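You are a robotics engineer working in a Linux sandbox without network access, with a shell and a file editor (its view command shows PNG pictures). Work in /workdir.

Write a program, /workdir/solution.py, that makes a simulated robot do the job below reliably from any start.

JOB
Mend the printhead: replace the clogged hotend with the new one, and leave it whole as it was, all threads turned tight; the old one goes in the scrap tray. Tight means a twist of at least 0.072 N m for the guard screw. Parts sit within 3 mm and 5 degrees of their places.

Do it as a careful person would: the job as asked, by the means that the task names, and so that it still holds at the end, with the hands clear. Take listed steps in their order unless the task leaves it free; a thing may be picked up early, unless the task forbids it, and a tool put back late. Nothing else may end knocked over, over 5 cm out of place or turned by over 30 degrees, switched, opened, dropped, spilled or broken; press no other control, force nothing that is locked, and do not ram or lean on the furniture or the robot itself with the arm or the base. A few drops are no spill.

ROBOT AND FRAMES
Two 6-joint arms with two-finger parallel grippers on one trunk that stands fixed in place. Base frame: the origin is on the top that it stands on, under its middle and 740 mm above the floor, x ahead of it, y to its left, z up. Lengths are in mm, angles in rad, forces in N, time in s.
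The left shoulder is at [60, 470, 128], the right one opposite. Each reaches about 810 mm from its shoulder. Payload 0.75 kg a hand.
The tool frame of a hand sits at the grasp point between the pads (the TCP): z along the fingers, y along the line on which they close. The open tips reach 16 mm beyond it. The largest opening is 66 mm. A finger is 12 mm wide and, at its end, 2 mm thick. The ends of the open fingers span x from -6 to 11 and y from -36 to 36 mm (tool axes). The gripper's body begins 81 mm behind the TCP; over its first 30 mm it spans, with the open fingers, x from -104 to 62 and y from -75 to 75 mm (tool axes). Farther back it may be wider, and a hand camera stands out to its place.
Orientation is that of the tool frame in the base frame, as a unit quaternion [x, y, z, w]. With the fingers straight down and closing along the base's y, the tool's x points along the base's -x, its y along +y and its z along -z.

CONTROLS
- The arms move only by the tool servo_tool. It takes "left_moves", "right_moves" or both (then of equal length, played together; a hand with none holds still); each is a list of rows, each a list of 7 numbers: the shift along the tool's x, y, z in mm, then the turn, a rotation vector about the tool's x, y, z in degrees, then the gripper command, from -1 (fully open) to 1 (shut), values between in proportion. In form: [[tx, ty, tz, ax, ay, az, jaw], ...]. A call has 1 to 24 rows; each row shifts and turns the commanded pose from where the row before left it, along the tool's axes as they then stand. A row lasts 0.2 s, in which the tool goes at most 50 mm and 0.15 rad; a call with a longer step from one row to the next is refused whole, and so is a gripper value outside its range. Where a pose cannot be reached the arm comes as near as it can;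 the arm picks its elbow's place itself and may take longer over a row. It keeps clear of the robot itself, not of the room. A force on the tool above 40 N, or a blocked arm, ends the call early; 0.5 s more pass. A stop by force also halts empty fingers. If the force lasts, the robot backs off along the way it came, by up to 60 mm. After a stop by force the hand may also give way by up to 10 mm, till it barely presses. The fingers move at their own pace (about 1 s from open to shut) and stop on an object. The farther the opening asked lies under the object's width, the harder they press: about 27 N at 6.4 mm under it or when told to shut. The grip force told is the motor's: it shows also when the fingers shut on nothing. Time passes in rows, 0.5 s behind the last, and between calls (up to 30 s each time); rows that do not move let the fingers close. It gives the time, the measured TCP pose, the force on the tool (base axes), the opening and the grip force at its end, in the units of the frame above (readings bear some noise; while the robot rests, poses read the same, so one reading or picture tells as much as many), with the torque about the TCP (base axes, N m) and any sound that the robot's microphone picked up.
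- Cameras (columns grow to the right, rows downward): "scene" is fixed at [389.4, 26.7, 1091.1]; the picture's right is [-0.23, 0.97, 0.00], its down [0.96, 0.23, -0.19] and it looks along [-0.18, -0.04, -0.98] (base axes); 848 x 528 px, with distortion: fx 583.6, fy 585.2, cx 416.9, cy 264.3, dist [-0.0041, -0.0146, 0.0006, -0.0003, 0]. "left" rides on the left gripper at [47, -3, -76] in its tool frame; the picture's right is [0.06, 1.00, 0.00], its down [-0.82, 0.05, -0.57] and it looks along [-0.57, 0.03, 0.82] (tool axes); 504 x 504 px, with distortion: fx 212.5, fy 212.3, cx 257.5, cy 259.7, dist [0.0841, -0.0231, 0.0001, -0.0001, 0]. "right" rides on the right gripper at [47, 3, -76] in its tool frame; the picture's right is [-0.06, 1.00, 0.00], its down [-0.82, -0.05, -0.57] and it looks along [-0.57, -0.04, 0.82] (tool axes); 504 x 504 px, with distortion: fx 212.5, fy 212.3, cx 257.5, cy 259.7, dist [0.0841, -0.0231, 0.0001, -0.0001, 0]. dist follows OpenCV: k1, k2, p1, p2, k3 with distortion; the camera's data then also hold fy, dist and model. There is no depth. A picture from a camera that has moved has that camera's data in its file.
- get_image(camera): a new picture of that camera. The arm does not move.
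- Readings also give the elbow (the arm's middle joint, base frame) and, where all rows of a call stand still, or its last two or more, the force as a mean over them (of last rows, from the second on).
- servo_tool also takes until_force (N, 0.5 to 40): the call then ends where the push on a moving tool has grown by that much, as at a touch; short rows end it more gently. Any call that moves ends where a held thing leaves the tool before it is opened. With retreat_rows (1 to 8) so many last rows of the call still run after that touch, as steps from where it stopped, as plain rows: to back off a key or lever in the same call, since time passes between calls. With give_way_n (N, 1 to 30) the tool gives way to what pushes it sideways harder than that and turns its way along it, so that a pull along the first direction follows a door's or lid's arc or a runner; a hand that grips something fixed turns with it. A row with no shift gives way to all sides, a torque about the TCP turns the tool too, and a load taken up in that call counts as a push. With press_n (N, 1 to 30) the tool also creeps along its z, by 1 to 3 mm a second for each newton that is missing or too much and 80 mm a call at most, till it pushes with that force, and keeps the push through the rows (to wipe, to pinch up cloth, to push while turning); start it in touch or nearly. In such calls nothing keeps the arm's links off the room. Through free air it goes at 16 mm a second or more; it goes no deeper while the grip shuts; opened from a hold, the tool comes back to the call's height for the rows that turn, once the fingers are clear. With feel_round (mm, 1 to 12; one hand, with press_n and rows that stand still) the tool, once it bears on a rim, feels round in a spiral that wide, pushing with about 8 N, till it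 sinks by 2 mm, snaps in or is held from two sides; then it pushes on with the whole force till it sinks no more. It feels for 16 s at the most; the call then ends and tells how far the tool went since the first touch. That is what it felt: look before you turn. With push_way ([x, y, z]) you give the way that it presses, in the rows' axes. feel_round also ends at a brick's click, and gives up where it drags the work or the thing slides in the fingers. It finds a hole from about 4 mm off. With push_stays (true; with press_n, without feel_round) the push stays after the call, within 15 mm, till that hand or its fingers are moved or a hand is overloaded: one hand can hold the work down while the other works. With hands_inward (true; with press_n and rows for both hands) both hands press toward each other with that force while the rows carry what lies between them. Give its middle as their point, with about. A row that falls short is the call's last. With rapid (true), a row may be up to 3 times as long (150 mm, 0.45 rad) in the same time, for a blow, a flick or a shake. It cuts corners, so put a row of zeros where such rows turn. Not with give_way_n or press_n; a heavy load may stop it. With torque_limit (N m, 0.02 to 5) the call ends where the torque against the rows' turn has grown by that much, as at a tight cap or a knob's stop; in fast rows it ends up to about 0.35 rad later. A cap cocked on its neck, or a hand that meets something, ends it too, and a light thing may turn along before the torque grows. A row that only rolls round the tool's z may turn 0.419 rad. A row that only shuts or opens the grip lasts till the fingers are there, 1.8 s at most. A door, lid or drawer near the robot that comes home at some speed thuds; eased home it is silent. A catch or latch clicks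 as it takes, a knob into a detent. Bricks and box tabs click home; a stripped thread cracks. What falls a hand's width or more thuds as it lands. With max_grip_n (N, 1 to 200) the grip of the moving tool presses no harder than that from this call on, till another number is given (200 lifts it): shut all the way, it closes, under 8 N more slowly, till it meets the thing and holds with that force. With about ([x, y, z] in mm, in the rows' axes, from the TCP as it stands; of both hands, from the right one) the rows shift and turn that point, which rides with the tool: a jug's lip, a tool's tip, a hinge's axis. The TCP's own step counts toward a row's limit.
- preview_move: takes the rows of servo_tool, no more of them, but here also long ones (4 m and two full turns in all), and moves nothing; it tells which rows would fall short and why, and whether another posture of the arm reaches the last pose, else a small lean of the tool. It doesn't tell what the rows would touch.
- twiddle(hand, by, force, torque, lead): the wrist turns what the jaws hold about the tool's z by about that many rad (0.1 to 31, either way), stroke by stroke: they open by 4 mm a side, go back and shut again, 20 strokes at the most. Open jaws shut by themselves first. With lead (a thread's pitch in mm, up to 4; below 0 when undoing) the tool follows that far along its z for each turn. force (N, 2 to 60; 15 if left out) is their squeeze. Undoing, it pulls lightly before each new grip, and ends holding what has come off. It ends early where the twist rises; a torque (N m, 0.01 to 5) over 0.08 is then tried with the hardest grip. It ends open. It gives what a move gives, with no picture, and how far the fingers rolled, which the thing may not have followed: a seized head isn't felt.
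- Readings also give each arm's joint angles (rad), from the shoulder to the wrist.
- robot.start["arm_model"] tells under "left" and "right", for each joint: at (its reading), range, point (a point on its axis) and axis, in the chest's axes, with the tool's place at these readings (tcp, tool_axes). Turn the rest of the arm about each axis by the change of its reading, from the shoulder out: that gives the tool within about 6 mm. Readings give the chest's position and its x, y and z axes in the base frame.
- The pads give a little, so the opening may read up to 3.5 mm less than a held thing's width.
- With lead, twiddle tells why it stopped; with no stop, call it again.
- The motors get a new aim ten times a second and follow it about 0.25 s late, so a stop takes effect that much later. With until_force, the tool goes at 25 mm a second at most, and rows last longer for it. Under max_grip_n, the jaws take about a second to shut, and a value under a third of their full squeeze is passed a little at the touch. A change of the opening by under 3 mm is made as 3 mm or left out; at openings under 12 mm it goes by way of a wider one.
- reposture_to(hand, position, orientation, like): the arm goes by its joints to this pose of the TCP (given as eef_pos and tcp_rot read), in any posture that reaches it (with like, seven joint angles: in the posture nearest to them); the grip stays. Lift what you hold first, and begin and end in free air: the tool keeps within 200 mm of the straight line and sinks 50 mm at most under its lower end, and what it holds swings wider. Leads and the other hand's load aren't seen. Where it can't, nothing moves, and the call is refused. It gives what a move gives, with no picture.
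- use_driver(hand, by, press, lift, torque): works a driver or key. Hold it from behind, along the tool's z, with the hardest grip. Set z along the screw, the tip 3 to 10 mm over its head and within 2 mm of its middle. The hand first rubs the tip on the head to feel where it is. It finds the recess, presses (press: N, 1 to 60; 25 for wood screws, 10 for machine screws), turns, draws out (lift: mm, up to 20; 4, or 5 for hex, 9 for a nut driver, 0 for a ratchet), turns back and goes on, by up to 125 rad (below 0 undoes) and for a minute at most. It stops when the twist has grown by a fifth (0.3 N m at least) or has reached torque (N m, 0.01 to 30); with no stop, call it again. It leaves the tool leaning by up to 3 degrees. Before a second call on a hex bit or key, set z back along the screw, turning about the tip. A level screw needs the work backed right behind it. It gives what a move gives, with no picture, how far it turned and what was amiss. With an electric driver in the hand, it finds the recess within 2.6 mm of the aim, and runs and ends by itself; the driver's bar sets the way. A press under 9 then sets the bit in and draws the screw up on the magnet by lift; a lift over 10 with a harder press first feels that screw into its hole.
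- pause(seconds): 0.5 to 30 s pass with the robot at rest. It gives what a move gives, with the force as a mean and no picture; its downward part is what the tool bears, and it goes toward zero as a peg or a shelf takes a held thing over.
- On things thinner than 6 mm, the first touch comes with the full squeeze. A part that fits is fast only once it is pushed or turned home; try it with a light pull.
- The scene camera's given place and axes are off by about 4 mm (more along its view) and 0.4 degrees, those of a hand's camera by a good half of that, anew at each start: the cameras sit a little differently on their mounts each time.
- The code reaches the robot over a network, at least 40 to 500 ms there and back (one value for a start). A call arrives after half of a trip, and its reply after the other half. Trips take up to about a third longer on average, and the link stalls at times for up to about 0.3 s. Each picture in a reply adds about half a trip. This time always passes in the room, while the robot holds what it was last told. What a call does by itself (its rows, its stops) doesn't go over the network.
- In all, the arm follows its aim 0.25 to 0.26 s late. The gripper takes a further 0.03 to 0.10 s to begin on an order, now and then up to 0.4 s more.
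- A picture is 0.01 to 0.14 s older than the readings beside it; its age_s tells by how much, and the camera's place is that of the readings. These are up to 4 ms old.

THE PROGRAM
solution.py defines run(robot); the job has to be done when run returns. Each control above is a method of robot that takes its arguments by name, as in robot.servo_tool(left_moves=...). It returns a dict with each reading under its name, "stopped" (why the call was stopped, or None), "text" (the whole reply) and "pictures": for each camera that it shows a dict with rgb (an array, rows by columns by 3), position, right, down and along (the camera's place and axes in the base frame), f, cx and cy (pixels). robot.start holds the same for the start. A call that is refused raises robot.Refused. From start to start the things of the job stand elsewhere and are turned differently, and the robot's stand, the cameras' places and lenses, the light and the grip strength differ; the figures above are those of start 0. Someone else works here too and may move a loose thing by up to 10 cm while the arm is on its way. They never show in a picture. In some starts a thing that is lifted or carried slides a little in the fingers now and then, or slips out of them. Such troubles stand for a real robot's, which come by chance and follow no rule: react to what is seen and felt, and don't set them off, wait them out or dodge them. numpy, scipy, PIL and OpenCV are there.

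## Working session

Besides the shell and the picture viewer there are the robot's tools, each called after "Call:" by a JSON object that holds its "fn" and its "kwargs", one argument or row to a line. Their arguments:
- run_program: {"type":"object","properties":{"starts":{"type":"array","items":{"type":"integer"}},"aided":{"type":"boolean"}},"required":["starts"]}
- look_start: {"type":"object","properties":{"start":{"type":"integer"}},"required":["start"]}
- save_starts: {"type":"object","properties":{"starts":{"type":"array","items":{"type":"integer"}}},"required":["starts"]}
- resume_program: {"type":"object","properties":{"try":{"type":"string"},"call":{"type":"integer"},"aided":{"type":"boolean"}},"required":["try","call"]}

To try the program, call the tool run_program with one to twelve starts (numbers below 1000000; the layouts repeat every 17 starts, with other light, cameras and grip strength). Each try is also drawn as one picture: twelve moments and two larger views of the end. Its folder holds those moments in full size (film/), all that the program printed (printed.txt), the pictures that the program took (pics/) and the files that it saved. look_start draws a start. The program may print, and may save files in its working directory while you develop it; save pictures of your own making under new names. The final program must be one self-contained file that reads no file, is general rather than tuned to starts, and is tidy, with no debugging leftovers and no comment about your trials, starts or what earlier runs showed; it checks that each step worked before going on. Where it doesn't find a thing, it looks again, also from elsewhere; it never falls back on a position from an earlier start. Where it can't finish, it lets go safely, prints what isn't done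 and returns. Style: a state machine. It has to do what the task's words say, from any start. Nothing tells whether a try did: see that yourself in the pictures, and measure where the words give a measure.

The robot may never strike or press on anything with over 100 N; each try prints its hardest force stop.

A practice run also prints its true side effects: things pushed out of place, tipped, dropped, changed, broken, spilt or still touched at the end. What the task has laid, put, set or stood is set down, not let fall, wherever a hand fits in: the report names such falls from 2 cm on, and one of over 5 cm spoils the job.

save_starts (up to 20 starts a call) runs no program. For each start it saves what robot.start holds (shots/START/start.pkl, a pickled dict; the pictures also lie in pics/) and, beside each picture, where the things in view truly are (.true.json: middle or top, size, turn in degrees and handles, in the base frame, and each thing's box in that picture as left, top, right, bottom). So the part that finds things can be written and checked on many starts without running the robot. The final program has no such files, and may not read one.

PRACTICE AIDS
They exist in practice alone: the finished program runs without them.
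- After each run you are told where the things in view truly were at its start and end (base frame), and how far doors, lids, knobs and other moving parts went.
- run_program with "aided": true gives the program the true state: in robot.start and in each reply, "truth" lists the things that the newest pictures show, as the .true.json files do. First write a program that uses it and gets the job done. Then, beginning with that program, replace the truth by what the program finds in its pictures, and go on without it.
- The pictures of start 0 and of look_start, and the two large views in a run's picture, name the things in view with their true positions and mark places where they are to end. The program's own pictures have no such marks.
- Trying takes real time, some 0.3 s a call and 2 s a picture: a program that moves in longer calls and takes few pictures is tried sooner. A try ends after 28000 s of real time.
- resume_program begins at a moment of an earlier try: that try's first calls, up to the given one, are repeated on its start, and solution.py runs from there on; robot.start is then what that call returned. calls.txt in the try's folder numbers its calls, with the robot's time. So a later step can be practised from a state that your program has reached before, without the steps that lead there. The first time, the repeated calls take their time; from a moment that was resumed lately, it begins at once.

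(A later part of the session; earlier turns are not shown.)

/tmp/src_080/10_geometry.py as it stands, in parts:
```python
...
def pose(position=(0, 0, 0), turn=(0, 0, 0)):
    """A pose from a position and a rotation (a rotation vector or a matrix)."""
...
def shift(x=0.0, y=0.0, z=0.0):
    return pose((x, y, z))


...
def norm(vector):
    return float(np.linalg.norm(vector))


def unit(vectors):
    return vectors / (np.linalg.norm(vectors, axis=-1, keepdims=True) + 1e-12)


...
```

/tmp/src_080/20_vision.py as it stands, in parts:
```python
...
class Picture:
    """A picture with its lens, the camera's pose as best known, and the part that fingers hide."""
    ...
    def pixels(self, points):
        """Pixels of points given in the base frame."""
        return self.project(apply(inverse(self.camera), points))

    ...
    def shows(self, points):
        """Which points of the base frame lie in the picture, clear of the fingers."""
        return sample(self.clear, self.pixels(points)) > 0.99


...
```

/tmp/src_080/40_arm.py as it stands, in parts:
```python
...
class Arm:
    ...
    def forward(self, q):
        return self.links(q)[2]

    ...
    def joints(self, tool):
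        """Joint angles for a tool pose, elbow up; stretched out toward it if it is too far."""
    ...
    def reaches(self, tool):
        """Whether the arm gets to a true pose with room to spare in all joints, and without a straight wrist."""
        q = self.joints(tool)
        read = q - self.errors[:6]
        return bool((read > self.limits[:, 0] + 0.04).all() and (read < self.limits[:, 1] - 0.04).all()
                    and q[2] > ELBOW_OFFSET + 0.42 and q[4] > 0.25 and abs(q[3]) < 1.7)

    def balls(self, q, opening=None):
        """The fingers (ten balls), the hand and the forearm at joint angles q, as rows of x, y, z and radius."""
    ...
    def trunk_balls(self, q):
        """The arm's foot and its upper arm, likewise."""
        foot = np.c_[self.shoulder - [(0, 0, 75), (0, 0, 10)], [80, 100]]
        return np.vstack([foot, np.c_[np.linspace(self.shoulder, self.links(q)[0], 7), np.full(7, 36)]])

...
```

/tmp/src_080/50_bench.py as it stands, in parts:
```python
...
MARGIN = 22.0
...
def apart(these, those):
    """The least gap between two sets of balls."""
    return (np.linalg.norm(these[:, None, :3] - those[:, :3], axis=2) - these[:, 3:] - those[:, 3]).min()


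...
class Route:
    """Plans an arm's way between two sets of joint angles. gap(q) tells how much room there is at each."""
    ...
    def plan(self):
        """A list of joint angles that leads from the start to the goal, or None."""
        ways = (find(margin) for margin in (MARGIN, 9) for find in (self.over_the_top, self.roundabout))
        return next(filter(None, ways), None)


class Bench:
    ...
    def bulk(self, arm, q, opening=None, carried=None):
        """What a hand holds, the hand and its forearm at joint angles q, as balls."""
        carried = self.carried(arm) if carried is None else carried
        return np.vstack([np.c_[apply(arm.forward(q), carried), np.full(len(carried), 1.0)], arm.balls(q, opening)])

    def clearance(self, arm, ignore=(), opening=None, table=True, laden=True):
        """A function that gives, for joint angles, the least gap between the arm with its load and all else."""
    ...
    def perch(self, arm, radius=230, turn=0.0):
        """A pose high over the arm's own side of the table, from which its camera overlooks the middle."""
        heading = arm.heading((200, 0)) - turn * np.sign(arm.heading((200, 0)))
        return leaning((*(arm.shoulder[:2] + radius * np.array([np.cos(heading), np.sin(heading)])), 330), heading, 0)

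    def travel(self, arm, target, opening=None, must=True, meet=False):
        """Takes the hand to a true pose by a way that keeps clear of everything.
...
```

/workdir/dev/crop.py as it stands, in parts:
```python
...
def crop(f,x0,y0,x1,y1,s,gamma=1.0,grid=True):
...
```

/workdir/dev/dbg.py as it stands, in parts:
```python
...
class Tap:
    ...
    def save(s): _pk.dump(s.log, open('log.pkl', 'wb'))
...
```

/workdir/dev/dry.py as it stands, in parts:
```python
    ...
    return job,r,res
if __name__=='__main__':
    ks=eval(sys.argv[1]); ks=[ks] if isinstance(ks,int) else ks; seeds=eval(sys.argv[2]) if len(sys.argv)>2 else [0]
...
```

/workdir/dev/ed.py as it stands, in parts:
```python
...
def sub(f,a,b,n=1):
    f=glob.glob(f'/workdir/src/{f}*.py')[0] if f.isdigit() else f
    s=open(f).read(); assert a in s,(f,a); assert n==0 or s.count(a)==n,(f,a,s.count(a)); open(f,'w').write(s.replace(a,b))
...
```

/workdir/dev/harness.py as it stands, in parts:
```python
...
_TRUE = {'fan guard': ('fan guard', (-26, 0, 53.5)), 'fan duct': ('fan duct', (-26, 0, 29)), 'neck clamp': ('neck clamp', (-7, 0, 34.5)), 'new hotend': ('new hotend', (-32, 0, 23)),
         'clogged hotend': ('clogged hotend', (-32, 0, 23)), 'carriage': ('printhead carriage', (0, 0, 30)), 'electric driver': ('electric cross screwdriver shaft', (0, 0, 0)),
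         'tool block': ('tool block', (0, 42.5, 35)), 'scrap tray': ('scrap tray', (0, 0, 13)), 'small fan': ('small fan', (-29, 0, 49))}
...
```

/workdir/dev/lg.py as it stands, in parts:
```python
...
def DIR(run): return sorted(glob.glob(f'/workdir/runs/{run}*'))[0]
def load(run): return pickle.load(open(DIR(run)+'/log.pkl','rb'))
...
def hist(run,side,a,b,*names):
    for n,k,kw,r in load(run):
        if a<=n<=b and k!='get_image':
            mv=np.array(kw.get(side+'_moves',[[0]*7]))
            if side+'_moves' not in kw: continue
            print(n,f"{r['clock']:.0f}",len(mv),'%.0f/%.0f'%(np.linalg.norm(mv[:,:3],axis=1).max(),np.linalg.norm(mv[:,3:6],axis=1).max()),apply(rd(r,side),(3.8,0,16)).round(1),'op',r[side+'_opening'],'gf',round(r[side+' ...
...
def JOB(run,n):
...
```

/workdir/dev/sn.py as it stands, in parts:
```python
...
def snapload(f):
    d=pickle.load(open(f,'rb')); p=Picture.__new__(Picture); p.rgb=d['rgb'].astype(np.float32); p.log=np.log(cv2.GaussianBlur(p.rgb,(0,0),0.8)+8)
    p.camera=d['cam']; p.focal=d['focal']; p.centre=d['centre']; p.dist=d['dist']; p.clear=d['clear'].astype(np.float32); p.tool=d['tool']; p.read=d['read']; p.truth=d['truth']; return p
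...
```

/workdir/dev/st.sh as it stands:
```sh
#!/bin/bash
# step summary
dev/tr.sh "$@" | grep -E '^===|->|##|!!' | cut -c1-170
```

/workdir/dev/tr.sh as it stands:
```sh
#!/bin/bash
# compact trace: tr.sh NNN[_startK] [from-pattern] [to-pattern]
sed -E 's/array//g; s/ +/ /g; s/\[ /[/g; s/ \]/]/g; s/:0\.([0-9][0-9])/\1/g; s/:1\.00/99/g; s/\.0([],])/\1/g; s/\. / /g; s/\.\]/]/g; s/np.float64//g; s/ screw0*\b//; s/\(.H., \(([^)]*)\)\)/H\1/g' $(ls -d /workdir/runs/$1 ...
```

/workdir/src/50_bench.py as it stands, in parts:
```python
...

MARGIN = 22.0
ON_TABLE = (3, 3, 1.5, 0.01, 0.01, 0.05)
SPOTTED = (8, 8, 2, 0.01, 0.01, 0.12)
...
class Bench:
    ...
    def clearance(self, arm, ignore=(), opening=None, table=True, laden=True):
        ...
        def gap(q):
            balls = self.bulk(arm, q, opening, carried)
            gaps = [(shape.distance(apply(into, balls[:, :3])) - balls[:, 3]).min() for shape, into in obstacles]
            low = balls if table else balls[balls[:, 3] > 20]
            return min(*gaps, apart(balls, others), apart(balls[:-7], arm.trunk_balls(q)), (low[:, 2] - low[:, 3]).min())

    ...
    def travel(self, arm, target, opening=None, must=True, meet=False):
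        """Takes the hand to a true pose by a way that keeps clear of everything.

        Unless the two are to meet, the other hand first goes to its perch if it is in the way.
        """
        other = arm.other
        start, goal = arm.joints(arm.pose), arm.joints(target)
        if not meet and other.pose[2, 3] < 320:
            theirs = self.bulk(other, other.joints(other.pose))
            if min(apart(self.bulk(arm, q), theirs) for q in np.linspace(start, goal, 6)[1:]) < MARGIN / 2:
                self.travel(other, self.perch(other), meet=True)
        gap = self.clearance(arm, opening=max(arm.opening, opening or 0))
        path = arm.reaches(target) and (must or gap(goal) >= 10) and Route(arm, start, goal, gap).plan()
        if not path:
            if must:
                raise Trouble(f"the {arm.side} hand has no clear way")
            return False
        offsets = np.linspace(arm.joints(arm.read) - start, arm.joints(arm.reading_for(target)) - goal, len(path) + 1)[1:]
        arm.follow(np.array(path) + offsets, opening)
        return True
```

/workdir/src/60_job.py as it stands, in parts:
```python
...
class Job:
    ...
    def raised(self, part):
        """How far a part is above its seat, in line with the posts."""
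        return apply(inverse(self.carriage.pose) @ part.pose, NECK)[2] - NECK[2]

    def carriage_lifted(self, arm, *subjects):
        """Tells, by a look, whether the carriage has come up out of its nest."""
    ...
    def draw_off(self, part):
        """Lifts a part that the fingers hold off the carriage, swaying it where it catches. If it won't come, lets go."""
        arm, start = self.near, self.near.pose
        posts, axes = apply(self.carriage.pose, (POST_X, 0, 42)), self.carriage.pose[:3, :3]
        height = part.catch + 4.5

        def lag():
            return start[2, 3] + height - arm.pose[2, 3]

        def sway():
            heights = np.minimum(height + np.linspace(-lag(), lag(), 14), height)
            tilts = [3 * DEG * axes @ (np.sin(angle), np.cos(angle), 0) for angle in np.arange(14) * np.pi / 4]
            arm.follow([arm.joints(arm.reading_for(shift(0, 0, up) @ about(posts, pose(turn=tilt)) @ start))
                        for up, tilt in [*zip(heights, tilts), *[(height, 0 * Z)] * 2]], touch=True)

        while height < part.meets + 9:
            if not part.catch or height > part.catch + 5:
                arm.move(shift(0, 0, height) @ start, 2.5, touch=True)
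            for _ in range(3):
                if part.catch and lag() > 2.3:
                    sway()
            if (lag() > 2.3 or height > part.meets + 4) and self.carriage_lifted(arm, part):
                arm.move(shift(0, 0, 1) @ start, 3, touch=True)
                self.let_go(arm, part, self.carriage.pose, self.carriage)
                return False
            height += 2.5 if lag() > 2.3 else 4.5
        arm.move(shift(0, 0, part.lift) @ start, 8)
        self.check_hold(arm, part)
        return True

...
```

```bash
cd /workdir; cat > /tmp/a.py <<'E'
from lg import *
hist('080_start21','left',392,437,'printhead carriage','fan duct')
E
PYTHONPATH=$PYTHONPATH:/workdir/dev python3 /tmp/a.py | cut -c1-170; dev/tr.sh 080_start21 "=== recover call 406" "=== recover call 435" | grep -v spot | cut -c1-200
```

```text
392 579 4 27/2 [ 50.  156.4  43. ] op 53.6 gf 0 [-1  1 10]   (62, 170, 29, -89, 1) (88, 170, 30, -90, 0)
393 581 4 26/2 [ 49.8 154.3  42.9] op 53.6 gf 0 [-2 -1 13]   (62, 170, 29, -89, 1) (88, 170, 30, -90, 0)
394 582 4 26/2 [ 49.7 154.5  43.1] op 53.6 gf 0 [0 0 8]   (62, 170, 29, -89, 1) (88, 170, 30, -90, 0)
395 584 4 26/2 [ 48.3 155.1  42.9] op 54.0 gf 0 [-1 -2  8]   (62, 170, 29, -89, 0) (88, 170, 30, -90, 0)
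396 586 2 0/0 [ 49.8 154.6  43. ] op 44.4 gf 33 [1 3 7]   (62, 170, 29, -90, 1) (88, 170, 30, -90, 0)
397 590 16 15/3 [ 51.2 157.   47.1] op 44.4 gf 33 [-2  8 -4]   (63, 171, 33, -90, 2) (89, 171, 33, -90, 2)
398 591 3 6/1 [ 51.8 156.1  51.2] op 44.4 gf 33 [  2   0 -12]   (63, 171, 37, -90, 2) (89, 170, 37, -90, 2)
399 592 3 3/0 [ 51.6 155.8  55.2] op 44.4 gf 33 [  1  -1 -12]   (63, 171, 41, -90, 2) (89, 170, 41, -90, 2)
400 596 16 13/3 [ 53.4 157.2  54.4] op 44.4 gf 33 [-1  9 -6]   (65, 172, 40, -90, 2) (91, 171, 40, -91, 2)
401 600 16 7/3 [ 52.6 155.   57.9] op 44.4 gf 33 [-1  9 -1]   (64, 169, 44, -91, 3) (92, 170, 33, -90, 3)
402 602 2 10/1 [ 53.6 153.7  64.5] op 44.4 gf 33 [ 1  0 -6]   (65, 168, 50, -91, 3) (92, 170, 33, -90, 3)
405 606 7 15/2 [ 54.3 154.6  59.8] op 44.4 gf 33 [0 3 0]  stopped in row 7 ( (67, 170, 46, -91, 0) (92, 170, 33, -90, 3)
407 608 1 0/3 [ 54.9 154.   60.3] op 44.8 gf 33 [-1  7 -1]   (67, 171, 47, -92, 2) (92, 170, 33, -90, 3)
409 610 4 13/1 [ 56.6 148.   85.6] op 44.8 gf 33 [-1  0 -5]   (68, 165, 73, -93, 3) (92, 170, 33, -90, 3)
410 612 4 8/2 [ 60.3 141.2 110.8] op 44.8 gf 33 [-1  1 -5]   (72, 158, 98, -94, 4) (92, 170, 33, -90, 3)
413 617 9 33/3 [150.9 232.4 332.4] op 44.8 gf 33 [ 0  1 -6]   (159, 249, 318, -72, 2) (92, 170, 33, -90, 3)
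430 642 12 24/3 [ 93.3 298.   89.6] op 44.8 gf 33 [ 2 -6  0]   (102, 314, 75, -88, 1) (92, 170, 33, -90, 3)
433 645 5 18/1 [112.1 288.7  33.7] op 44.8 gf 33 [-6 11 31]   (121, 304, 19, -91, 0) (92, 170, 33, -90, 3)
434 647 8 12/1 [116.  266.5  34.9] op 44.8 gf 32 [ 0 -2  1]  stopped in row 7 ( (126, 282, 20, -90, 2) (92, 170, 33, -90, 3)
436 650 1 25/3 [126.7 239.6  35. ] op 44.8 gf 33 [1 0 5]  stopped in row 1 ( (136, 256, 19, -91, 1) (92, 170, 33, -90, 3)
=== recover call 406 t=607
[408] t=609 > back_off left
[410] t=612 > back_off right
[411] t=613 > look_round 
=== duct_off call 429 t=638
[429] t=638 > remove fan duct
[429] t=638 > park fan duct left
[429] t=638 > lay left fan duct 
[432] obs l [-0.1 -0.9 0 0.2 0.1 0.3] print56 carri16 hoten60 clamp90 duct60 fan99 est[86.2 312.9 74.8] true[101 314 73] y-88.1/-88.0 t2.4/1 H[7.3, 144.8, 84.3]
[432] obs l [-0.1 -0.1 0 0.1 0 0] print51 carri16 hoten50 clamp93 duct61 fan99 est[86 312.8 74.8] true[101 314 73] y-88.1/-88.0 t2.7/1 H[7.2, 144.7, 84.3]
[434] !! None stopped in row 7 (left hand): the force on the tool passed its limit at 43 N (the readings are from after the stop); the commanded pose is now the measured one
[435] !! None stopped (left hand): the force on the tool passed its limit at 68 N (the readings are from after the stop); the commanded pose is now the measured one
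[435] ## Trouble: stopped in row 7 (left hand): the force on the tool passed its limit at 43 N (the readings are from after the stop); the commanded pose is now the measured one
=== recover call 435 t=649
```

```bash
cd /workdir; cat > /tmp/a.py <<'E'
from lg import *
import os
job=JOB('080_start21',429); arm=job.near
def g(arm,q):
    B=arm.balls(q,45)[:-7]; T=arm.trunk_balls(q); D=np.linalg.norm(B[:,None,:3]-T[:,:3],axis=2)-B[:,3:]-T[:,3]; i,j=np.unravel_index(D.argmin(),D.shape); return round(D.min()),i,j
for n,k,kw,r in load('080_start21'):
    if 430<=n<=436 and k!='get_image':
        q=np.delete(r['left_joint angles'],2); print(n,q.round(2),g(arm,q),r['left_eef_pos'],[k for k in r if 'reach' in k or 'clear' in k or 'short' in k])
        if n==430: q0=q
T=arm.forward(q0)
for d in (0,10,20,30,38,45): q=arm.joints(shift(0,0,-d)@T); print(d,q.round(2),g(arm,q),arm.reaches(shift(0,0,-d)@T))
print(arm.limits.round(2).tolist())
for d in sorted(glob.glob('/workdir/runs/079*')+glob.glob('/workdir/runs/080*')):
    m=[]
    for n,k,kw,r in pickle.load(open(d+'/log.pkl','rb')):
        for a in job.arms:
            if a.side+'_moves' in kw: m.append((*g(a,np.delete(r[a.side+'_joint angles'],2)),n,round(r[a.side+'_joint angles'][3],2)))
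    print(os.path.basename(d),min(m),max(x[-1] for x in m))
E
PYTHONPATH=$PYTHONPATH:/workdir/dev python3 /tmp/a.py | sed 's/np.int64//g'| cut -c1-170; grep -n "^433\|^434" runs/080_start21/calls.txt | cut -c1-300
```

```text
430 [ 1.41 -0.56  2.5  -0.02  1.16 -0.1 ] (23, (11), (1)) [93.0, 294.8, 105.7] []
431 [ 1.41 -0.56  2.51 -0.02  1.16 -0.1 ] (22, (11), (1)) [92.6, 295.4, 104.3] []
433 [ 1.35 -0.39  2.6  -0.06  0.89 -0.18] (18, (11), (1)) [111.2, 285.4, 49.8] []
434 [ 1.36 -0.34  2.55 -0.08  0.84 -0.15] (36, (11), (1)) [114.9, 263.8, 51.1] []
435 [ 1.34 -0.26  2.49 -0.07  0.79 -0.2 ] (61, (11), (1)) [124.5, 237.5, 51.8] []
436 [ 1.33 -0.26  2.49 -0.06  0.8  -0.22] (62, (11), (1)) [125.5, 237.5, 51.3] []
0 [ 1.41 -0.56  2.5  -0.02  1.16 -0.1 ] (23, (11), (1)) True
10 [ 1.41 -0.54  2.53 -0.02  1.12 -0.1 ] (18, (11), (1)) True
20 [ 1.41 -0.53  2.55 -0.03  1.07 -0.1 ] (14, (11), (1)) True
30 [ 1.41 -0.5   2.58 -0.03  1.03 -0.1 ] (10, (11), (1)) True
38 [ 1.41 -0.49  2.6  -0.03  0.99 -0.1 ] (8, (11), (1)) True
45 [ 1.41 -0.47  2.61 -0.03  0.96 -0.1 ] (6, (11), (1)) True
[[-3.05, 3.05], [-1.82, 1.22], [0.03, 3.11], [-3.05, 3.05], [-1.83, 2.2], [-3.05, 3.05]]
079_start17 (26, (11), (1), 454, 2.55) 2.63
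079_start19 (30, (11), (1), 318, 2.65) 2.66
079_start23 (29, (11), (1), 371, 2.54) 2.63
079_start24 (29, (4), (1), 553, 2.54) 2.55
079_start25 (24, (1), (1), 179, 2.45) 2.51
079_start27 (74, (11), (1), 198, 2.34) 2.34
080_start18 (33, (1), (1), 112, 2.43) 2.52
080_start20 (28, (11), (1), 58, 2.61) 2.61
080_start21 (2, (9), (1), 198, 2.56) 2.62
080_start22 (27, (11), (1), 373, 2.65) 2.66
080_start26 (24, (11), (1), 395, 2.67) 2.68
080_start28 (26, (0), (1), 167, 2.24) 2.55
080_start29 (43, (6), (1), 110, 2.38) 2.5
080_start30 (23, (11), (1), 314, 2.68) 2.69
080_start31 (18, (11), (1), 541, 2.53) 2.62
080_start32 (21, (11), (1), 347, 2.64) 2.65
080_start33 (32, (1), (1), 651, 2.41) 2.53
080_start44 (21, (11), (1), 332, 2.7) 2.72
433:433 645.3 s servo_tool
434:434 647.4 s servo_tool
```

```bash
cd /workdir; ls runs/080_start20/pics | sed -n '60,100p' | tr '\n' ' '; dev/st.sh 080_start20 "=== duct_off" | cut -c1-120 | head -30; sed -n 1,189p src/20_vision.py
```

```text
128_left.png 133_left.json 133_left.png 138_right.json 138_right.png 143_right.json 143_right.png 148_right.json 148_right.png 154_right.json 154_right.png 162_right.json 162_right.png 165_left.json 165_left.png 168_right.json 168_right.png 173_right.json 173_right.png 178_right.json 178_right.png 184_right.json 184_right.png 197_right.json 197_right.png 200_left.json 200_left.png 205_left.json 205_left.png 207_left.json 207_left.png 223_left.json 223_left.png 227_right.json 227_right.png 230_right.json 230_right.png 235_left.json 235_left.png 237_right.json 237_right.png === duct_off call 230 t=414
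[247] !! None stopped in row 5 (right hand): the held thing left the tool; the commanded pose is now the measured one
[248] ## Trouble: stopped in row 5 (right hand): the held thing left the tool; the commanded pose is now the measured on
=== recover call 248 t=448
=== duct_off call 259 t=462
=== clamp_off call 259 t=462
 -> draw_off True
=== old_out call 289 t=520
 -> draw_off True
[326] ## Trouble: the clogged hotend is not where it was
=== recover call 326 t=578
=== old_out call 337 t=594
=== scrap call 337 t=594
=== fetch_new call 367 t=650
=== new_in call 370 t=655
[388] !! None stopped in row 1 (right hand): the held thing left the tool; the commanded pose is now the measured one
[389] ## Trouble: stopped in row 1 (right hand): the held thing left the tool; the commanded pose is now the measured on
=== recover call 389 t=690
=== new_in call 400 t=706
 -> lower 8.824522257738337
 -> lower 2.7842420675179014
[448] ## Trouble: the new hotend does not sit right
=== recover call 448 t=786
=== new_in call 459 t=801
 -> draw_off True
 -> lower 9.328451611019943
 -> lower 7.399435487066086
 -> lower 2.4270731852457885
[527] ## Trouble: the new hotend does not sit right
=== recover call 527 t=906


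# --------------------------------------------------------------------------- pictures and outlines
# A colour is a weighting of log(r, g, b) that is higher on a thing than around it, so that
# neither the light's strength nor its cast matters.

TEAL = (-1.0, 0.5, 0.5)
YELLOW = (0.7, 0.3, -1.0)
GREEN = (-0.6, 1.0, -0.4)
RED = (1.0, -0.7, -0.3)
CRIMSON = (0.6, -1.2, 0.6)
BLUE = (-0.7, -0.3, 1.0)
PURE_BLUE = (-0.2, -0.8, 1.0)
ORANGE = (1.0, -0.4, -0.6)
PALE = (-0.7, 0.0, 1.0)
WHITE = (-0.2, 0.3, 0.9)
STEEL = (-0.7, -0.3, 1.0)
DARK = (-0.33, -0.33, -0.33)
BRIGHT = (0.33, 0.33, 0.33)
ANY = (0.0, 0.0, 0.0)


def sample(image, pixels):
    """The image's values at sub-pixel places."""
    shape = pixels.shape[:-1]
    grid = pixels.reshape(shape[0], -1, 2).astype(np.float32)
    values = cv2.remap(image, grid[..., 0], grid[..., 1], cv2.INTER_LINEAR, borderMode=cv2.BORDER_REPLICATE)
    return values.reshape(shape + image.shape[2:])


class Picture:
    """A picture with its lens, the camera's pose as best known, and the part that fingers hide."""

    def __init__(self, data):
        self.rgb = np.asarray(data["rgb"], np.float32)[..., :3]
        self.log = np.log(cv2.GaussianBlur(self.rgb, (0, 0), 0.8) + 8)
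        axes = np.column_stack([data["right"], data["down"], data["along"]])
        self.camera = pose(data["position"], Rotation.from_matrix(axes).as_matrix())
        self.focal = np.array([data["f"], data.get("fy", data["f"])], float)
        self.centre = np.array([data["cx"], data["cy"]], float)
        self.dist = np.array(data.get("dist", np.zeros(5)), float)
        self.clear = np.zeros(self.rgb.shape[:2], np.float32)
        self.clear[3:-3, 3:-3] = 1

    def project(self, points):
        """Pixels of points given in the camera's frame."""
        plane = points[..., :2] / np.maximum(points[..., 2:], 1e-3)
        x, y = plane[..., 0], plane[..., 1]
        r2 = np.minimum(x * x + y * y, 3.2)
        k1, k2, p1, p2, k3 = self.dist
        gain = 1 + r2 * (k1 + r2 * (k2 + r2 * k3))
        bent = [x * gain + 2 * p1 * x * y + p2 * (r2 + 2 * x * x), y * gain + p1 * (r2 + 2 * y * y) + 2 * p2 * x * y]
        return np.clip(np.stack(bent, -1) * self.focal + self.centre, -5000, 5000)

    def pixels(self, points):
        """Pixels of points given in the base frame."""
        return self.project(apply(inverse(self.camera), points))

    def rays(self, pixels):
        """Unit rays, in the base frame, through pixels."""
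        lens = np.array([[self.focal[0], 0, self.centre[0]], [0, self.focal[1], self.centre[1]], [0, 0, 1]])
        plane = cv2.undistortPoints(np.asarray(pixels, float).reshape(-1, 1, 2), lens, self.dist).reshape(-1, 2)
        return unit(np.c_[plane, np.ones(len(plane))]) @ self.camera[:3, :3].T

    def on_level(self, pixels, height):
        """Where the rays through pixels meet a level plane."""
        rays = self.rays(pixels)
        return self.camera[:3, 3] + rays * ((height - self.camera[2, 3]) / np.minimum(rays[:, 2:], -0.02))

    def shows(self, points):
        """Which points of the base frame lie in the picture, clear of the fingers."""
        return sample(self.clear, self.pixels(points)) > 0.99


def grid(*axes):
    return np.stack(np.meshgrid(*axes, indexing="ij"), -1).reshape(-1, len(axes))


def rectangle(x0, x1, y0, y1, step=5.0, margin=3.0):
    """Points round a rectangle, with their outward directions."""
    xs = np.linspace(x0 + margin, x1 - margin, max(2, int((x1 - x0 - 2 * margin) / step) + 1))
    ys = np.linspace(y0 + margin, y1 - margin, max(2, int((y1 - y0 - 2 * margin) / step) + 1))
    return np.array([(x1, y, 1, 0) for y in ys] + [(x0, y, -1, 0) for y in ys]
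                    + [(x, y1, 0, 1) for x in xs] + [(x, y0, 0, -1) for x in xs], float)


def circle(x, y, radius, count=12):
    angles = (np.arange(count) + 0.5) * 2 * np.pi / count
    out = np.c_[np.cos(angles), np.sin(angles)]
    return np.c_[out * radius + (x, y), out]


def hole(ring):
    return ring * (1, 1, -1, -1)


def edges(points, outward, along, colour):
    """Rows of edge samples: point, direction off the thing, direction along the edge, colour."""
    return np.hstack([np.broadcast_to(part, np.shape(points)) for part in (points, outward, along, colour)])


def outline(ring, low, high, eye, colour):
    """The outline of an upright prism as seen from eye; a foot or top given as None is left out."""
    facing = ((eye[:2] - ring[:, :2]) * ring[:, 2:]).sum(1) > 0
    height = np.where(facing, np.nan if low is None else low, np.nan if high is None else high)
    ring, height = ring[~np.isnan(height)], height[~np.isnan(height)]
    outward = np.c_[ring[:, 2:], np.zeros(len(ring))]
    return edges(np.c_[ring[:, :2], height], outward, np.cross(outward, Z), colour)


def silhouette(box, radius, eye, colour, step=4.0):
    """The outline, as seen from eye, of a box (x0, x1, y0, y1, z0, z1) whose edges are rounded."""
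    core = np.reshape(box, (3, 2)) + (radius, -radius)
    rows = [np.zeros((0, 12))]
    for run, first, second in ((0, 1, 2), (1, 2, 0), (2, 0, 1)):
        low, high = core[run]
        count = int((high - low) / step)
        for a, b in ((0, 0), (0, 1), (1, 0), (1, 1)):
            out_a, out_b = np.eye(3)[first] * (2 * a - 1), np.eye(3)[second] * (2 * b - 1)
            points = np.zeros((count, 3))
            points[:, run] = low + (np.arange(count) + 0.5) * (high - low) / max(count, 1)
            points[:, first], points[:, second] = core[first, a], core[second, b]
            normal = unit(np.cross(np.eye(3)[run], points - eye))
            normal *= np.where(normal @ (out_a + out_b) < 0, -1, 1)[:, None]
            on_rim = (normal @ out_a > -0.03) & (normal @ out_b > -0.03)
            rows.append(edges(points + radius * normal, normal, np.eye(3)[run], colour)[on_rim])
    return np.vstack(rows)


def cylinder(start, end, radius, eye, colour, step=3.0):
    """The two long sides of a rod's outline, as seen from eye."""
    way = np.subtract(end, start)
    points = np.linspace(start, end, max(2, int(norm(way) / step) + 1))
    side = unit(np.cross(way, points - eye))
    return np.vstack([edges(points + sign * radius * side, sign * side, unit(way), colour) for sign in (1, -1)])


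class Shape:
    """A thing's look and bulk.

    edges(eye) gives its edge samples and boxes (x0, x1, y0, y1, z0, z1) its bulk. A search starts where
    its mark, a point, has the tint, and goes in steps of grain. skin lists (point, colour, least): there
    the thing has at least so much more of that colour than the table.
    """

    def __init__(self, edges_from, boxes=(), mark=(0, 0, 0), tint=BRIGHT, grain=4.0, skin=()):
        self.edges, self.skin = edges_from, skin
        self.boxes = np.array(boxes, float).reshape(-1, 3, 2)
        self.mark, self.tint, self.grain = np.array(mark, float), tint, grain
        self.points = np.vstack([np.zeros((0, 3))] + [grid(*(np.linspace(a, b, int((b - a) / 19) + 2) for a, b in box))
                                                      for box in self.boxes])

    def hides(self, points, eye):
        if not len(self.boxes):
            return np.zeros(len(points), bool)
        way = unit(eye - points)
        way[np.abs(way) < 1e-6] = 1e-6
        cuts = (self.boxes[:, None] - points[None, :, :, None]) / way[None, :, :, None]
        enter, leave = cuts.min(3).max(2), cuts.max(3).min(2)
        return ((enter < leave) & (leave > 5.5) & (enter < np.linalg.norm(eye - points, axis=1))).any(0)

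    def own_edges(self, eye):
        rows = np.vstack([np.zeros((0, 12))] + self.edges(eye))
        return rows[~self.hides(rows[:, :3], eye)]

    def distance(self, points):
        """How far points lie from the bulk; below 0 inside it."""
        beyond = np.maximum(self.boxes[:, None, :, 0] - points, points - self.boxes[:, None, :, 1])
        return (np.linalg.norm(np.maximum(beyond, 0), axis=2) + np.minimum(beyond.max(2), 0)).min(0)


def visible_edges(picture, placed, blockers=()):
    """For (shape, pose in the camera's frame) pairs: the edge samples of each that the picture can show."""
    everything = [*placed, *blockers]
    eyes = [inverse(frame)[:3, 3] for _, frame in everything]
    found = []
    for index, (shape, frame) in enumerate(placed):
        rows = shape.own_edges(eyes[index])
        if len(rows):
            points = apply(frame, rows[:, :3])
            shown = (sample(picture.clear, picture.project(points)) > 0.99) & (points[:, 2] > 10)
            for other, (other_shape, other_frame) in enumerate(everything):
                if other != index:
                    shown &= ~other_shape.hides(apply(inverse(other_frame), points), eyes[other])
            rows = rows[shown]
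        found.append(rows)
    return found
```

```bash
cd /workdir; cat > /tmp/a.py <<'E'
from lg import *
from PIL import Image
import os,json
def P(run,n,cam):
    fs=sorted(glob.glob(f'/workdir/runs/{run}/pics/*_{cam}.png'),key=lambda f:abs(int(os.path.basename(f).split('_')[0])-n)); return fs[0]
def cut(run,n,cam,name,r=60,s=300):
    f=P(run,n,cam); d=json.load(open(f[:-4]+'.json')); d['rgb']=np.array(Image.open(f)); p=Picture(d); m=int(os.path.basename(f).split('_')[0])
    T=[t for k,_,_,rr in load(run) if k<=m+1 for t in rr.get('truth',[]) if t['name']==name and 'centre' in t][-1]
    print(f[-14:],T['name'],T['centre'],T['yaw'],T['tilt'],T.get('size'))
    c=p.pixels(np.array([T['centre']],float))[0]; return Image.open(f).crop((int(c[0]-r),int(c[1]-r),int(c[0]+r),int(c[1]+r))).resize((s,s),Image.BICUBIC)
if __name__=='__main__':
  print(sorted({t['name'] for k,_,_,rr in load('080_start20') for t in rr.get('truth',[])}))
  ims=[cut('080_start20',258,'scene','fan duct'),cut('080_start20',256,'right','fan duct'),cut('080_start20',405,'right','new hotend'),cut('080_start20',378,'right','new hotend'),
  cut('080_start26',420,'scene','fan duct'),cut('080_start26',415,'left','fan duct'),cut('080_start20',445,'right','new hotend'),cut('080_start29',760,'scene','electric cross screwdriver',110)]
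  W=Image.new('RGB',(1200,600))
  for i,m in enumerate(ims): W.paste(m,(i%4*300,i//4*300))
  W.save('/tmp/v.png')
E
cp /tmp/a.py dev/cutp.py; PYTHONPATH=$PYTHONPATH:/workdir/dev python3 /tmp/a.py
```

```text
['clogged hotend', 'cross screwdriver', 'electric cross screwdriver', 'electric cross screwdriver shaft', 'fan duct', 'fan guard', 'guard screw', 'leaflet', 'neck clamp', 'new hotend', 'printhead carriage', 'scrap tray', 'screw block', 'small fan', 'tool block', 'way bar (green end pushed in: it drives in; red: o']
/238_scene.png fan duct [88.0, -120.0, 29.0] 91.0 0 [76.0, 52.0, 38.0]
/256_right.png fan duct [187.0, -89.0, 24.0] 113.0 167 [76.0, 52.0, 38.0]
/419_right.png new hotend [92.0, -120.0, 28.0] 31.0 88 [22.0, 64.0, 22.0]
/379_right.png new hotend [200.0, 10.0, 11.0] 134.0 0 [22.0, 64.0, 22.0]
/389_scene.png fan duct [283.0, 179.0, 18.0] -64.0 62 [76.0, 52.0, 38.0]
s/419_left.png fan duct [283.0, 179.0, 18.0] -64.0 62 [76.0, 52.0, 38.0]
/445_right.png new hotend [94.0, -119.0, 23.0] 0.0 90 [22.0, 64.0, 22.0]
/809_scene.png electric cross screwdriver [118.0, -46.0, 28.0] 128.0 90 [42.0, 42.0, 134.0]
```

View /tmp/v.png

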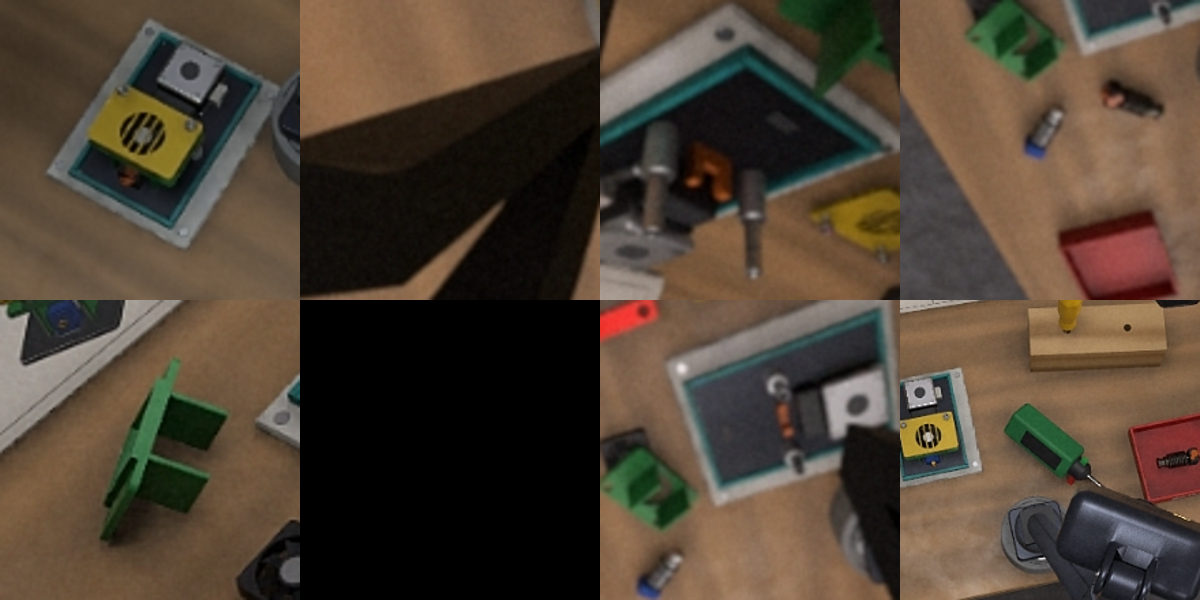

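```bash
cd /workdir; cat > dev/cutp.py <<'E'
from lg import *
from PIL import Image
def views(run,name,cond=lambda t:True,k=4,mm=55,s=300):
    out=[]
    for f in glob.glob(DIR(run)+'/o_*.pkl'):
        d=pickle.load(open(f,'rb'))
        for t in d['truth'] or []:
            if t['name']==name and 'centre' in t and cond(t):
                p=snapload(f); c=np.array([t['centre']],float)
                if p.shows(c+np.array([[0,0,0],[15,0,0],[-15,0,0],[0,15,0],[0,-15,0]])).all(): out.append((norm(c-p.camera[:3,3]),f,t,p))
    out.sort(key=lambda x:x[0]); ims=[]; seen=[]
    for dist,f,t,p in out:
        e=unit(p.camera[:3,3]-t['centre'])
        if any(e@x>.97 for x in seen): continue
        seen.append(e); c=p.pixels(np.array([t['centre']],float))[0]; r=mm*p.focal[0]/dist*1.15
        print(f.split('/')[-1],round(dist),t['centre'],t['yaw'],t['tilt'])
        ims.append(Image.fromarray(np.uint8(255*(p.rgb/255)**.7)).crop((int(c[0]-r),int(c[1]-r),int(c[0]+r),int(c[1]+r))).resize((s,s),Image.BICUBIC))
        if len(ims)==k: break
    return ims
def sheet(ims,n=4,s=300):
    W=Image.new('RGB',(s*n,s*((len(ims)+n-1)//n)))
    for i,m in enumerate(ims): W.paste(m,(i%n*s,i//n*s))
    W.save('/tmp/v.png')
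E
cat > /tmp/a.py <<'E'
from cutp import *
sheet(views('080_start20','fan duct',lambda t:t['tilt']>100,2)+views('080_start26','small fan',lambda t:t['centre'][2]<20,2,35)+views('080_start20','new hotend',lambda t:t['tilt']>60,4,45)+views('080_start20','new hotend',lambda t:t['tilt']<5,2,45)+views('080_start33','neck clamp',lambda t:t['centre'][2]>50,2,45))
E
PYTHONPATH=$PYTHONPATH:/workdir/dev python3 /tmp/a.py
```

```text
o_344.pkl 171 [187.0, -89.0, 24.0] 113.0 167
o_482.pkl 170 [194.0, 192.0, 5.0] -93.0 0
o_632.pkl 174 [194.0, 192.0, 5.0] -93.0 0
o_406.pkl 111 [211.0, -4.0, 11.0] 126.0 85
o_544.pkl 116 [93.0, -120.0, 23.0] 0.0 90
o_446.pkl 141 [94.0, -119.0, 23.0] 0.0 90
o_380.pkl 117 [200.0, 10.0, 11.0] 134.0 0
o_326.pkl 135 [200.0, 10.0, 11.0] 134.0 0
```

View /tmp/v.png

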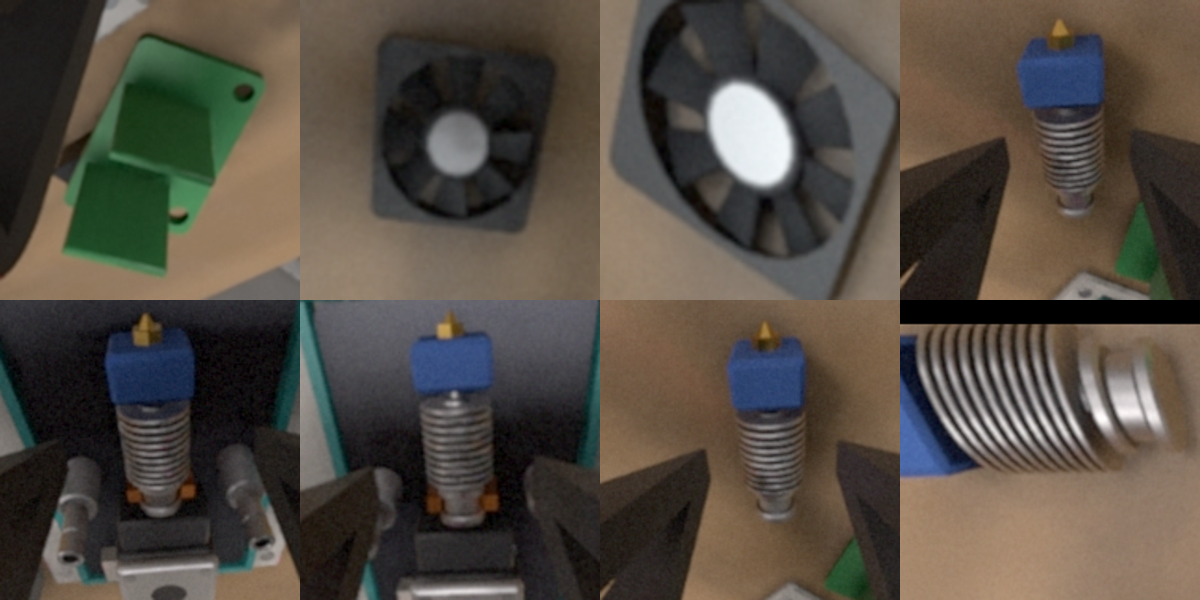

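```bash
cd /workdir; cat dev/ed.py; cat dev/sn.py | head -40; sed -n 1,98p src/10_geometry.py | grep -E "^def |^[A-Z]" ; cat > /tmp/e.py <<'E'
from ed import *
sub('50','''        if not meet and other.pose[2, 3] < 320:
            theirs = self.bulk(other, other.joints(other.pose))
            if min(apart(self.bulk(arm, q), theirs) for q in np.linspace(start, goal, 6)[1:]) < MARGIN / 2:
                self.travel(other, self.perch(other), meet=True)
        gap = self.clearance(arm, opening=max(arm.opening, opening or 0))
        path = arm.reaches(target) and (must or gap(goal) >= 10) and Route(arm, start, goal, gap).plan()
''','''
        def between(q):
            return apart(self.bulk(arm, q), self.bulk(other, other.joints(other.pose)))

        perched = norm((other.pose - self.perch(other))[:3, 3]) < 30
        if not meet and not perched and min(map(between, np.linspace(start, goal, 6)[1:])) < MARGIN / 2:
            self.travel(other, self.perch(other), meet=True)
        gap = self.clearance(arm, opening=max(arm.opening, opening or 0))
        free = (meet or between(goal) > 0) and (must or gap(goal) >= 10)
        path = free and arm.reaches(target) and Route(arm, start, goal, gap).plan()
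''')
sub('50','''            return min(*gaps, apart(balls, others), apart(balls[:-7], arm.trunk_balls(q)), (low[:, 2] - low[:, 3]).min())''',
'''            own = apart(balls[:-7], arm.trunk_balls(q)) - OWN_MARGIN
            return min(*gaps, own, apart(balls, others), (low[:, 2] - low[:, 3]).min())''')
sub('50','MARGIN = 22.0\n','MARGIN, OWN_MARGIN = 22.0, 13.0\n')
sub('60','''            if (lag() > 2.3 or height > part.meets + 4) and self.carriage_lifted(arm, part):
''','''            lifted = (lag() > 2.3 or height > part.meets + 4) and self.carriage_lifted(arm, part)
            if lifted and self.raised(part) < part.catch + 5:
''')
E
PYTHONPATH=$PYTHONPATH:/workdir/dev python3 /tmp/e.py; (time python3 dev/dry.py "range(17)" "[0]") > /tmp/dry.txt 2>&1 &
```

```text
import glob
def sub(f,a,b,n=1):
    f=glob.glob(f'/workdir/src/{f}*.py')[0] if f.isdigit() else f
    s=open(f).read(); assert a in s,(f,a); assert n==0 or s.count(a)==n,(f,a,s.count(a)); open(f,'w').write(s.replace(a,b))
def between(f,a,b,new):
    f=glob.glob(f'/workdir/src/{f}*.py')[0] if f.isdigit() else f
    s=open(f).read(); i=s.index(a); j=s.index(b,i+1) if b else len(s); open(f,'w').write(s[:i]+new+s[j:])
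import pickle,sys,glob
sys.path.insert(0,'/workdir/dev')
for f in sorted(glob.glob('/workdir/src/*.py')): exec(open(f).read())
from crop import crop,sheet
np.set_printoptions(suppress=True,linewidth=200,precision=2)
def snapload(f):
    d=pickle.load(open(f,'rb')); p=Picture.__new__(Picture); p.rgb=d['rgb'].astype(np.float32); p.log=np.log(cv2.GaussianBlur(p.rgb,(0,0),0.8)+8)
    p.camera=d['cam']; p.focal=d['focal']; p.centre=d['centre']; p.dist=d['dist']; p.clear=d['clear'].astype(np.float32); p.tool=d['tool']; p.read=d['read']; p.truth=d['truth']; return p
def on_plane(p,px,F,axis,val):
    """pixel -> point in frame F on the plane coordinate[axis]=val"""
    o=apply(inverse(F),p.camera[:3,3]); r=p.rays(px)@F[:3,:3]
    return o+r*((val-o[axis])/r[:,axis:axis+1])
def rectify(p,F,axis,val,a0,a1,b0,b1,s=5,gamma=.7,tick=10):
    """orthophoto of the plane axis=val in frame F; other two axes span a0..a1 (right), b0..b1 (up)"""
    from PIL import Image,ImageDraw
    A=np.arange(a0,a1,1/s)+.5/s; B=np.arange(b1,b0,-1/s)-.5/s; g=np.zeros((len(B),len(A),3)); o=[k for k in range(3) if k!=axis]
    g[...,o[0]]=A[None]; g[...,o[1]]=B[:,None]; g[...,axis]=val
    px=p.pixels(apply(F,g)).astype(np.float32); im=cv2.remap(p.rgb,px[...,0],px[...,1],cv2.INTER_CUBIC)
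    im=Image.fromarray((255*(np.clip(im,0,255)/255)**gamma).astype('uint8')); d=ImageDraw.Draw(im)
    for x in range(int(np.ceil(a0/tick))*tick,int(a1),tick):
        d.text(((x-a0)*s-6,0),str(x),fill='cyan')
        for y in range(int(np.ceil(b0/tick))*tick,int(b1),tick): d.rectangle([(x-a0)*s-1,(b1-y)*s-1,(x-a0)*s,(b1-y)*s],fill='cyan')
    for y in range(int(np.ceil(b0/tick))*tick,int(b1),tick): d.text((0,(b1-y)*s-5),str(y),fill='cyan')
    return im
H2=flat(188,70)
def fixcam(p,H=H2,shapes=None,verbose=True):
    shapes=shapes or [NEST,CARRIAGE]; C=p.camera
    sc=lambda x:[(s,inverse(C@from_twist(x))@H) for s in shapes]
    f=Fit(p,sc,[3,3,3,.015,.015,.015],(8,6,4,3,2,1.5)); p.camera=C@from_twist(f.x)
    if verbose: print(f.x*[1,1,1,57,57,57],f.spread*[1,1,1,57,57,57],f.hits,f.shown)
    return p
def over(p,placed,box=None,s=2,gamma=.7):
    from PIL import Image
    box=box or (0,0,p.rgb.shape[1],p.rgb.shape[0]); x0,y0,x1,y1=box
    im=np.array(crop(p.rgb.astype('uint8'),*box,s,gamma,False))
    pl=[(sh,inverse(p.camera)@T) for sh,T in placed]
    for rows,(sh,T) in zip(visible_edges(p,pl),pl):
        if not len(rows): continue
        spot,nrm,found=find_steps(p,T,rows,2); found=found>.12; px=p.project(apply(T,rows[:,:3]))
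        ok=found&(np.abs(((px-spot)*nrm).sum(1))<0.8)
X, Y, Z = np.eye(3)
DEG = np.pi / 180
def pose(position=(0, 0, 0), turn=(0, 0, 0)):
def shift(x=0.0, y=0.0, z=0.0):
def spin(axis, angle):
def inverse(frame):
def apply(frame, points):
def turn_of(frame):
def twist_of(frame):
def from_twist(twist):
def yaw_of(frame):
def tilt_of(frame):
def wrap(angle):
def norm(vector):
def unit(vectors):
def flat(x, y, yaw=0.0, z=0.0):
def downward(position, yaw):
def leaning(position, heading, tilt):
def about(point, change):
def level(frame, height):
```

```bash
cd /workdir; sed -n '/^def flat/,$p' src/10_geometry.py; cat > dev/tp.py <<'E'
from lg import *
from PIL import Image
import os,json
def pics(run):
    """(call, camera, file, truth) of every get_image"""
    fs=sorted(glob.glob(DIR(run)+'/pics/*.png'),key=lambda f:(int(os.path.basename(f).split('_')[0]),f))
    L=[(n,kw['camera'],r.get('truth')) for n,k,kw,r in load(run) if k=='get_image']
    return fs,L
def pic(f):
    d=json.load(open(f[:-4]+'.json')); d['rgb']=np.array(Image.open(f)); return Picture(d)
if __name__=='__main__':
    fs,L=pics('080_start26'); print(len(fs),len(L),[os.path.basename(f) for f in fs[:12]],[l[:2] for l in L[:9]],[os.path.basename(f) for f in fs[-4:]],[l[:2] for l in L[-4:]])
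    print([t for t in L[-1][2] if t['name'] in ('fan duct',)], os.listdir(DIR('080_start26')+'/pics')[:5])
E
python3 dev/tp.py
```

```text
def flat(x, y, yaw=0.0, z=0.0):
    """The pose of a thing that stands level."""
    return pose((x, y, z), Z * yaw)


def downward(position, yaw):
    """A tool pose with the fingers straight down and the camera's side toward yaw."""
    return pose(position, Z * yaw) @ spin(X, np.pi)


def leaning(position, heading, tilt):
    """A tool pose whose fingers lean from straight down toward a heading, the camera below them."""
    return downward(position, heading + np.pi) @ spin(Y, -tilt)


def about(point, change):
    """A change of pose made about a point."""
    return shift(*point) @ change @ shift(*np.negative(point))


def level(frame, height):
    """The level pose that is nearest to frame."""
    return flat(frame[0, 3], frame[1, 3], yaw_of(frame), height)


class Trouble(Exception):
    """A step did not work."""
194 191 ['000_left.png', '000_right.png', '000_scene.png', '009_scene.png', '010_scene.png', '012_left.png', '014_right.png', '018_left.png', '021_left.png', '025_left.png', '030_left.png', '034_left.png'] [(7, 'scene'), (8, 'scene'), (10, 'left'), (12, 'right'), (15, 'left'), (18, 'left'), (21, 'left'), (25, 'left'), (28, 'left')] ['745_left.png', '753_right.png', '755_left.png', '756_scene.png'] [(696, 'left'), (704, 'right'), (706, 'left'), (707, 'scene')]
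[{'name': 'fan duct', 'centre': [283.0, 179.0, 18.0], 'size': [76.0, 52.0, 38.0], 'yaw': -64.0, 'tilt': 62, 'foot_top_z': [-14.0, 50.0]}] ['576_scene.json', '265_left.png', '573_right.png', '493_left.png', '540_scene.png']
```

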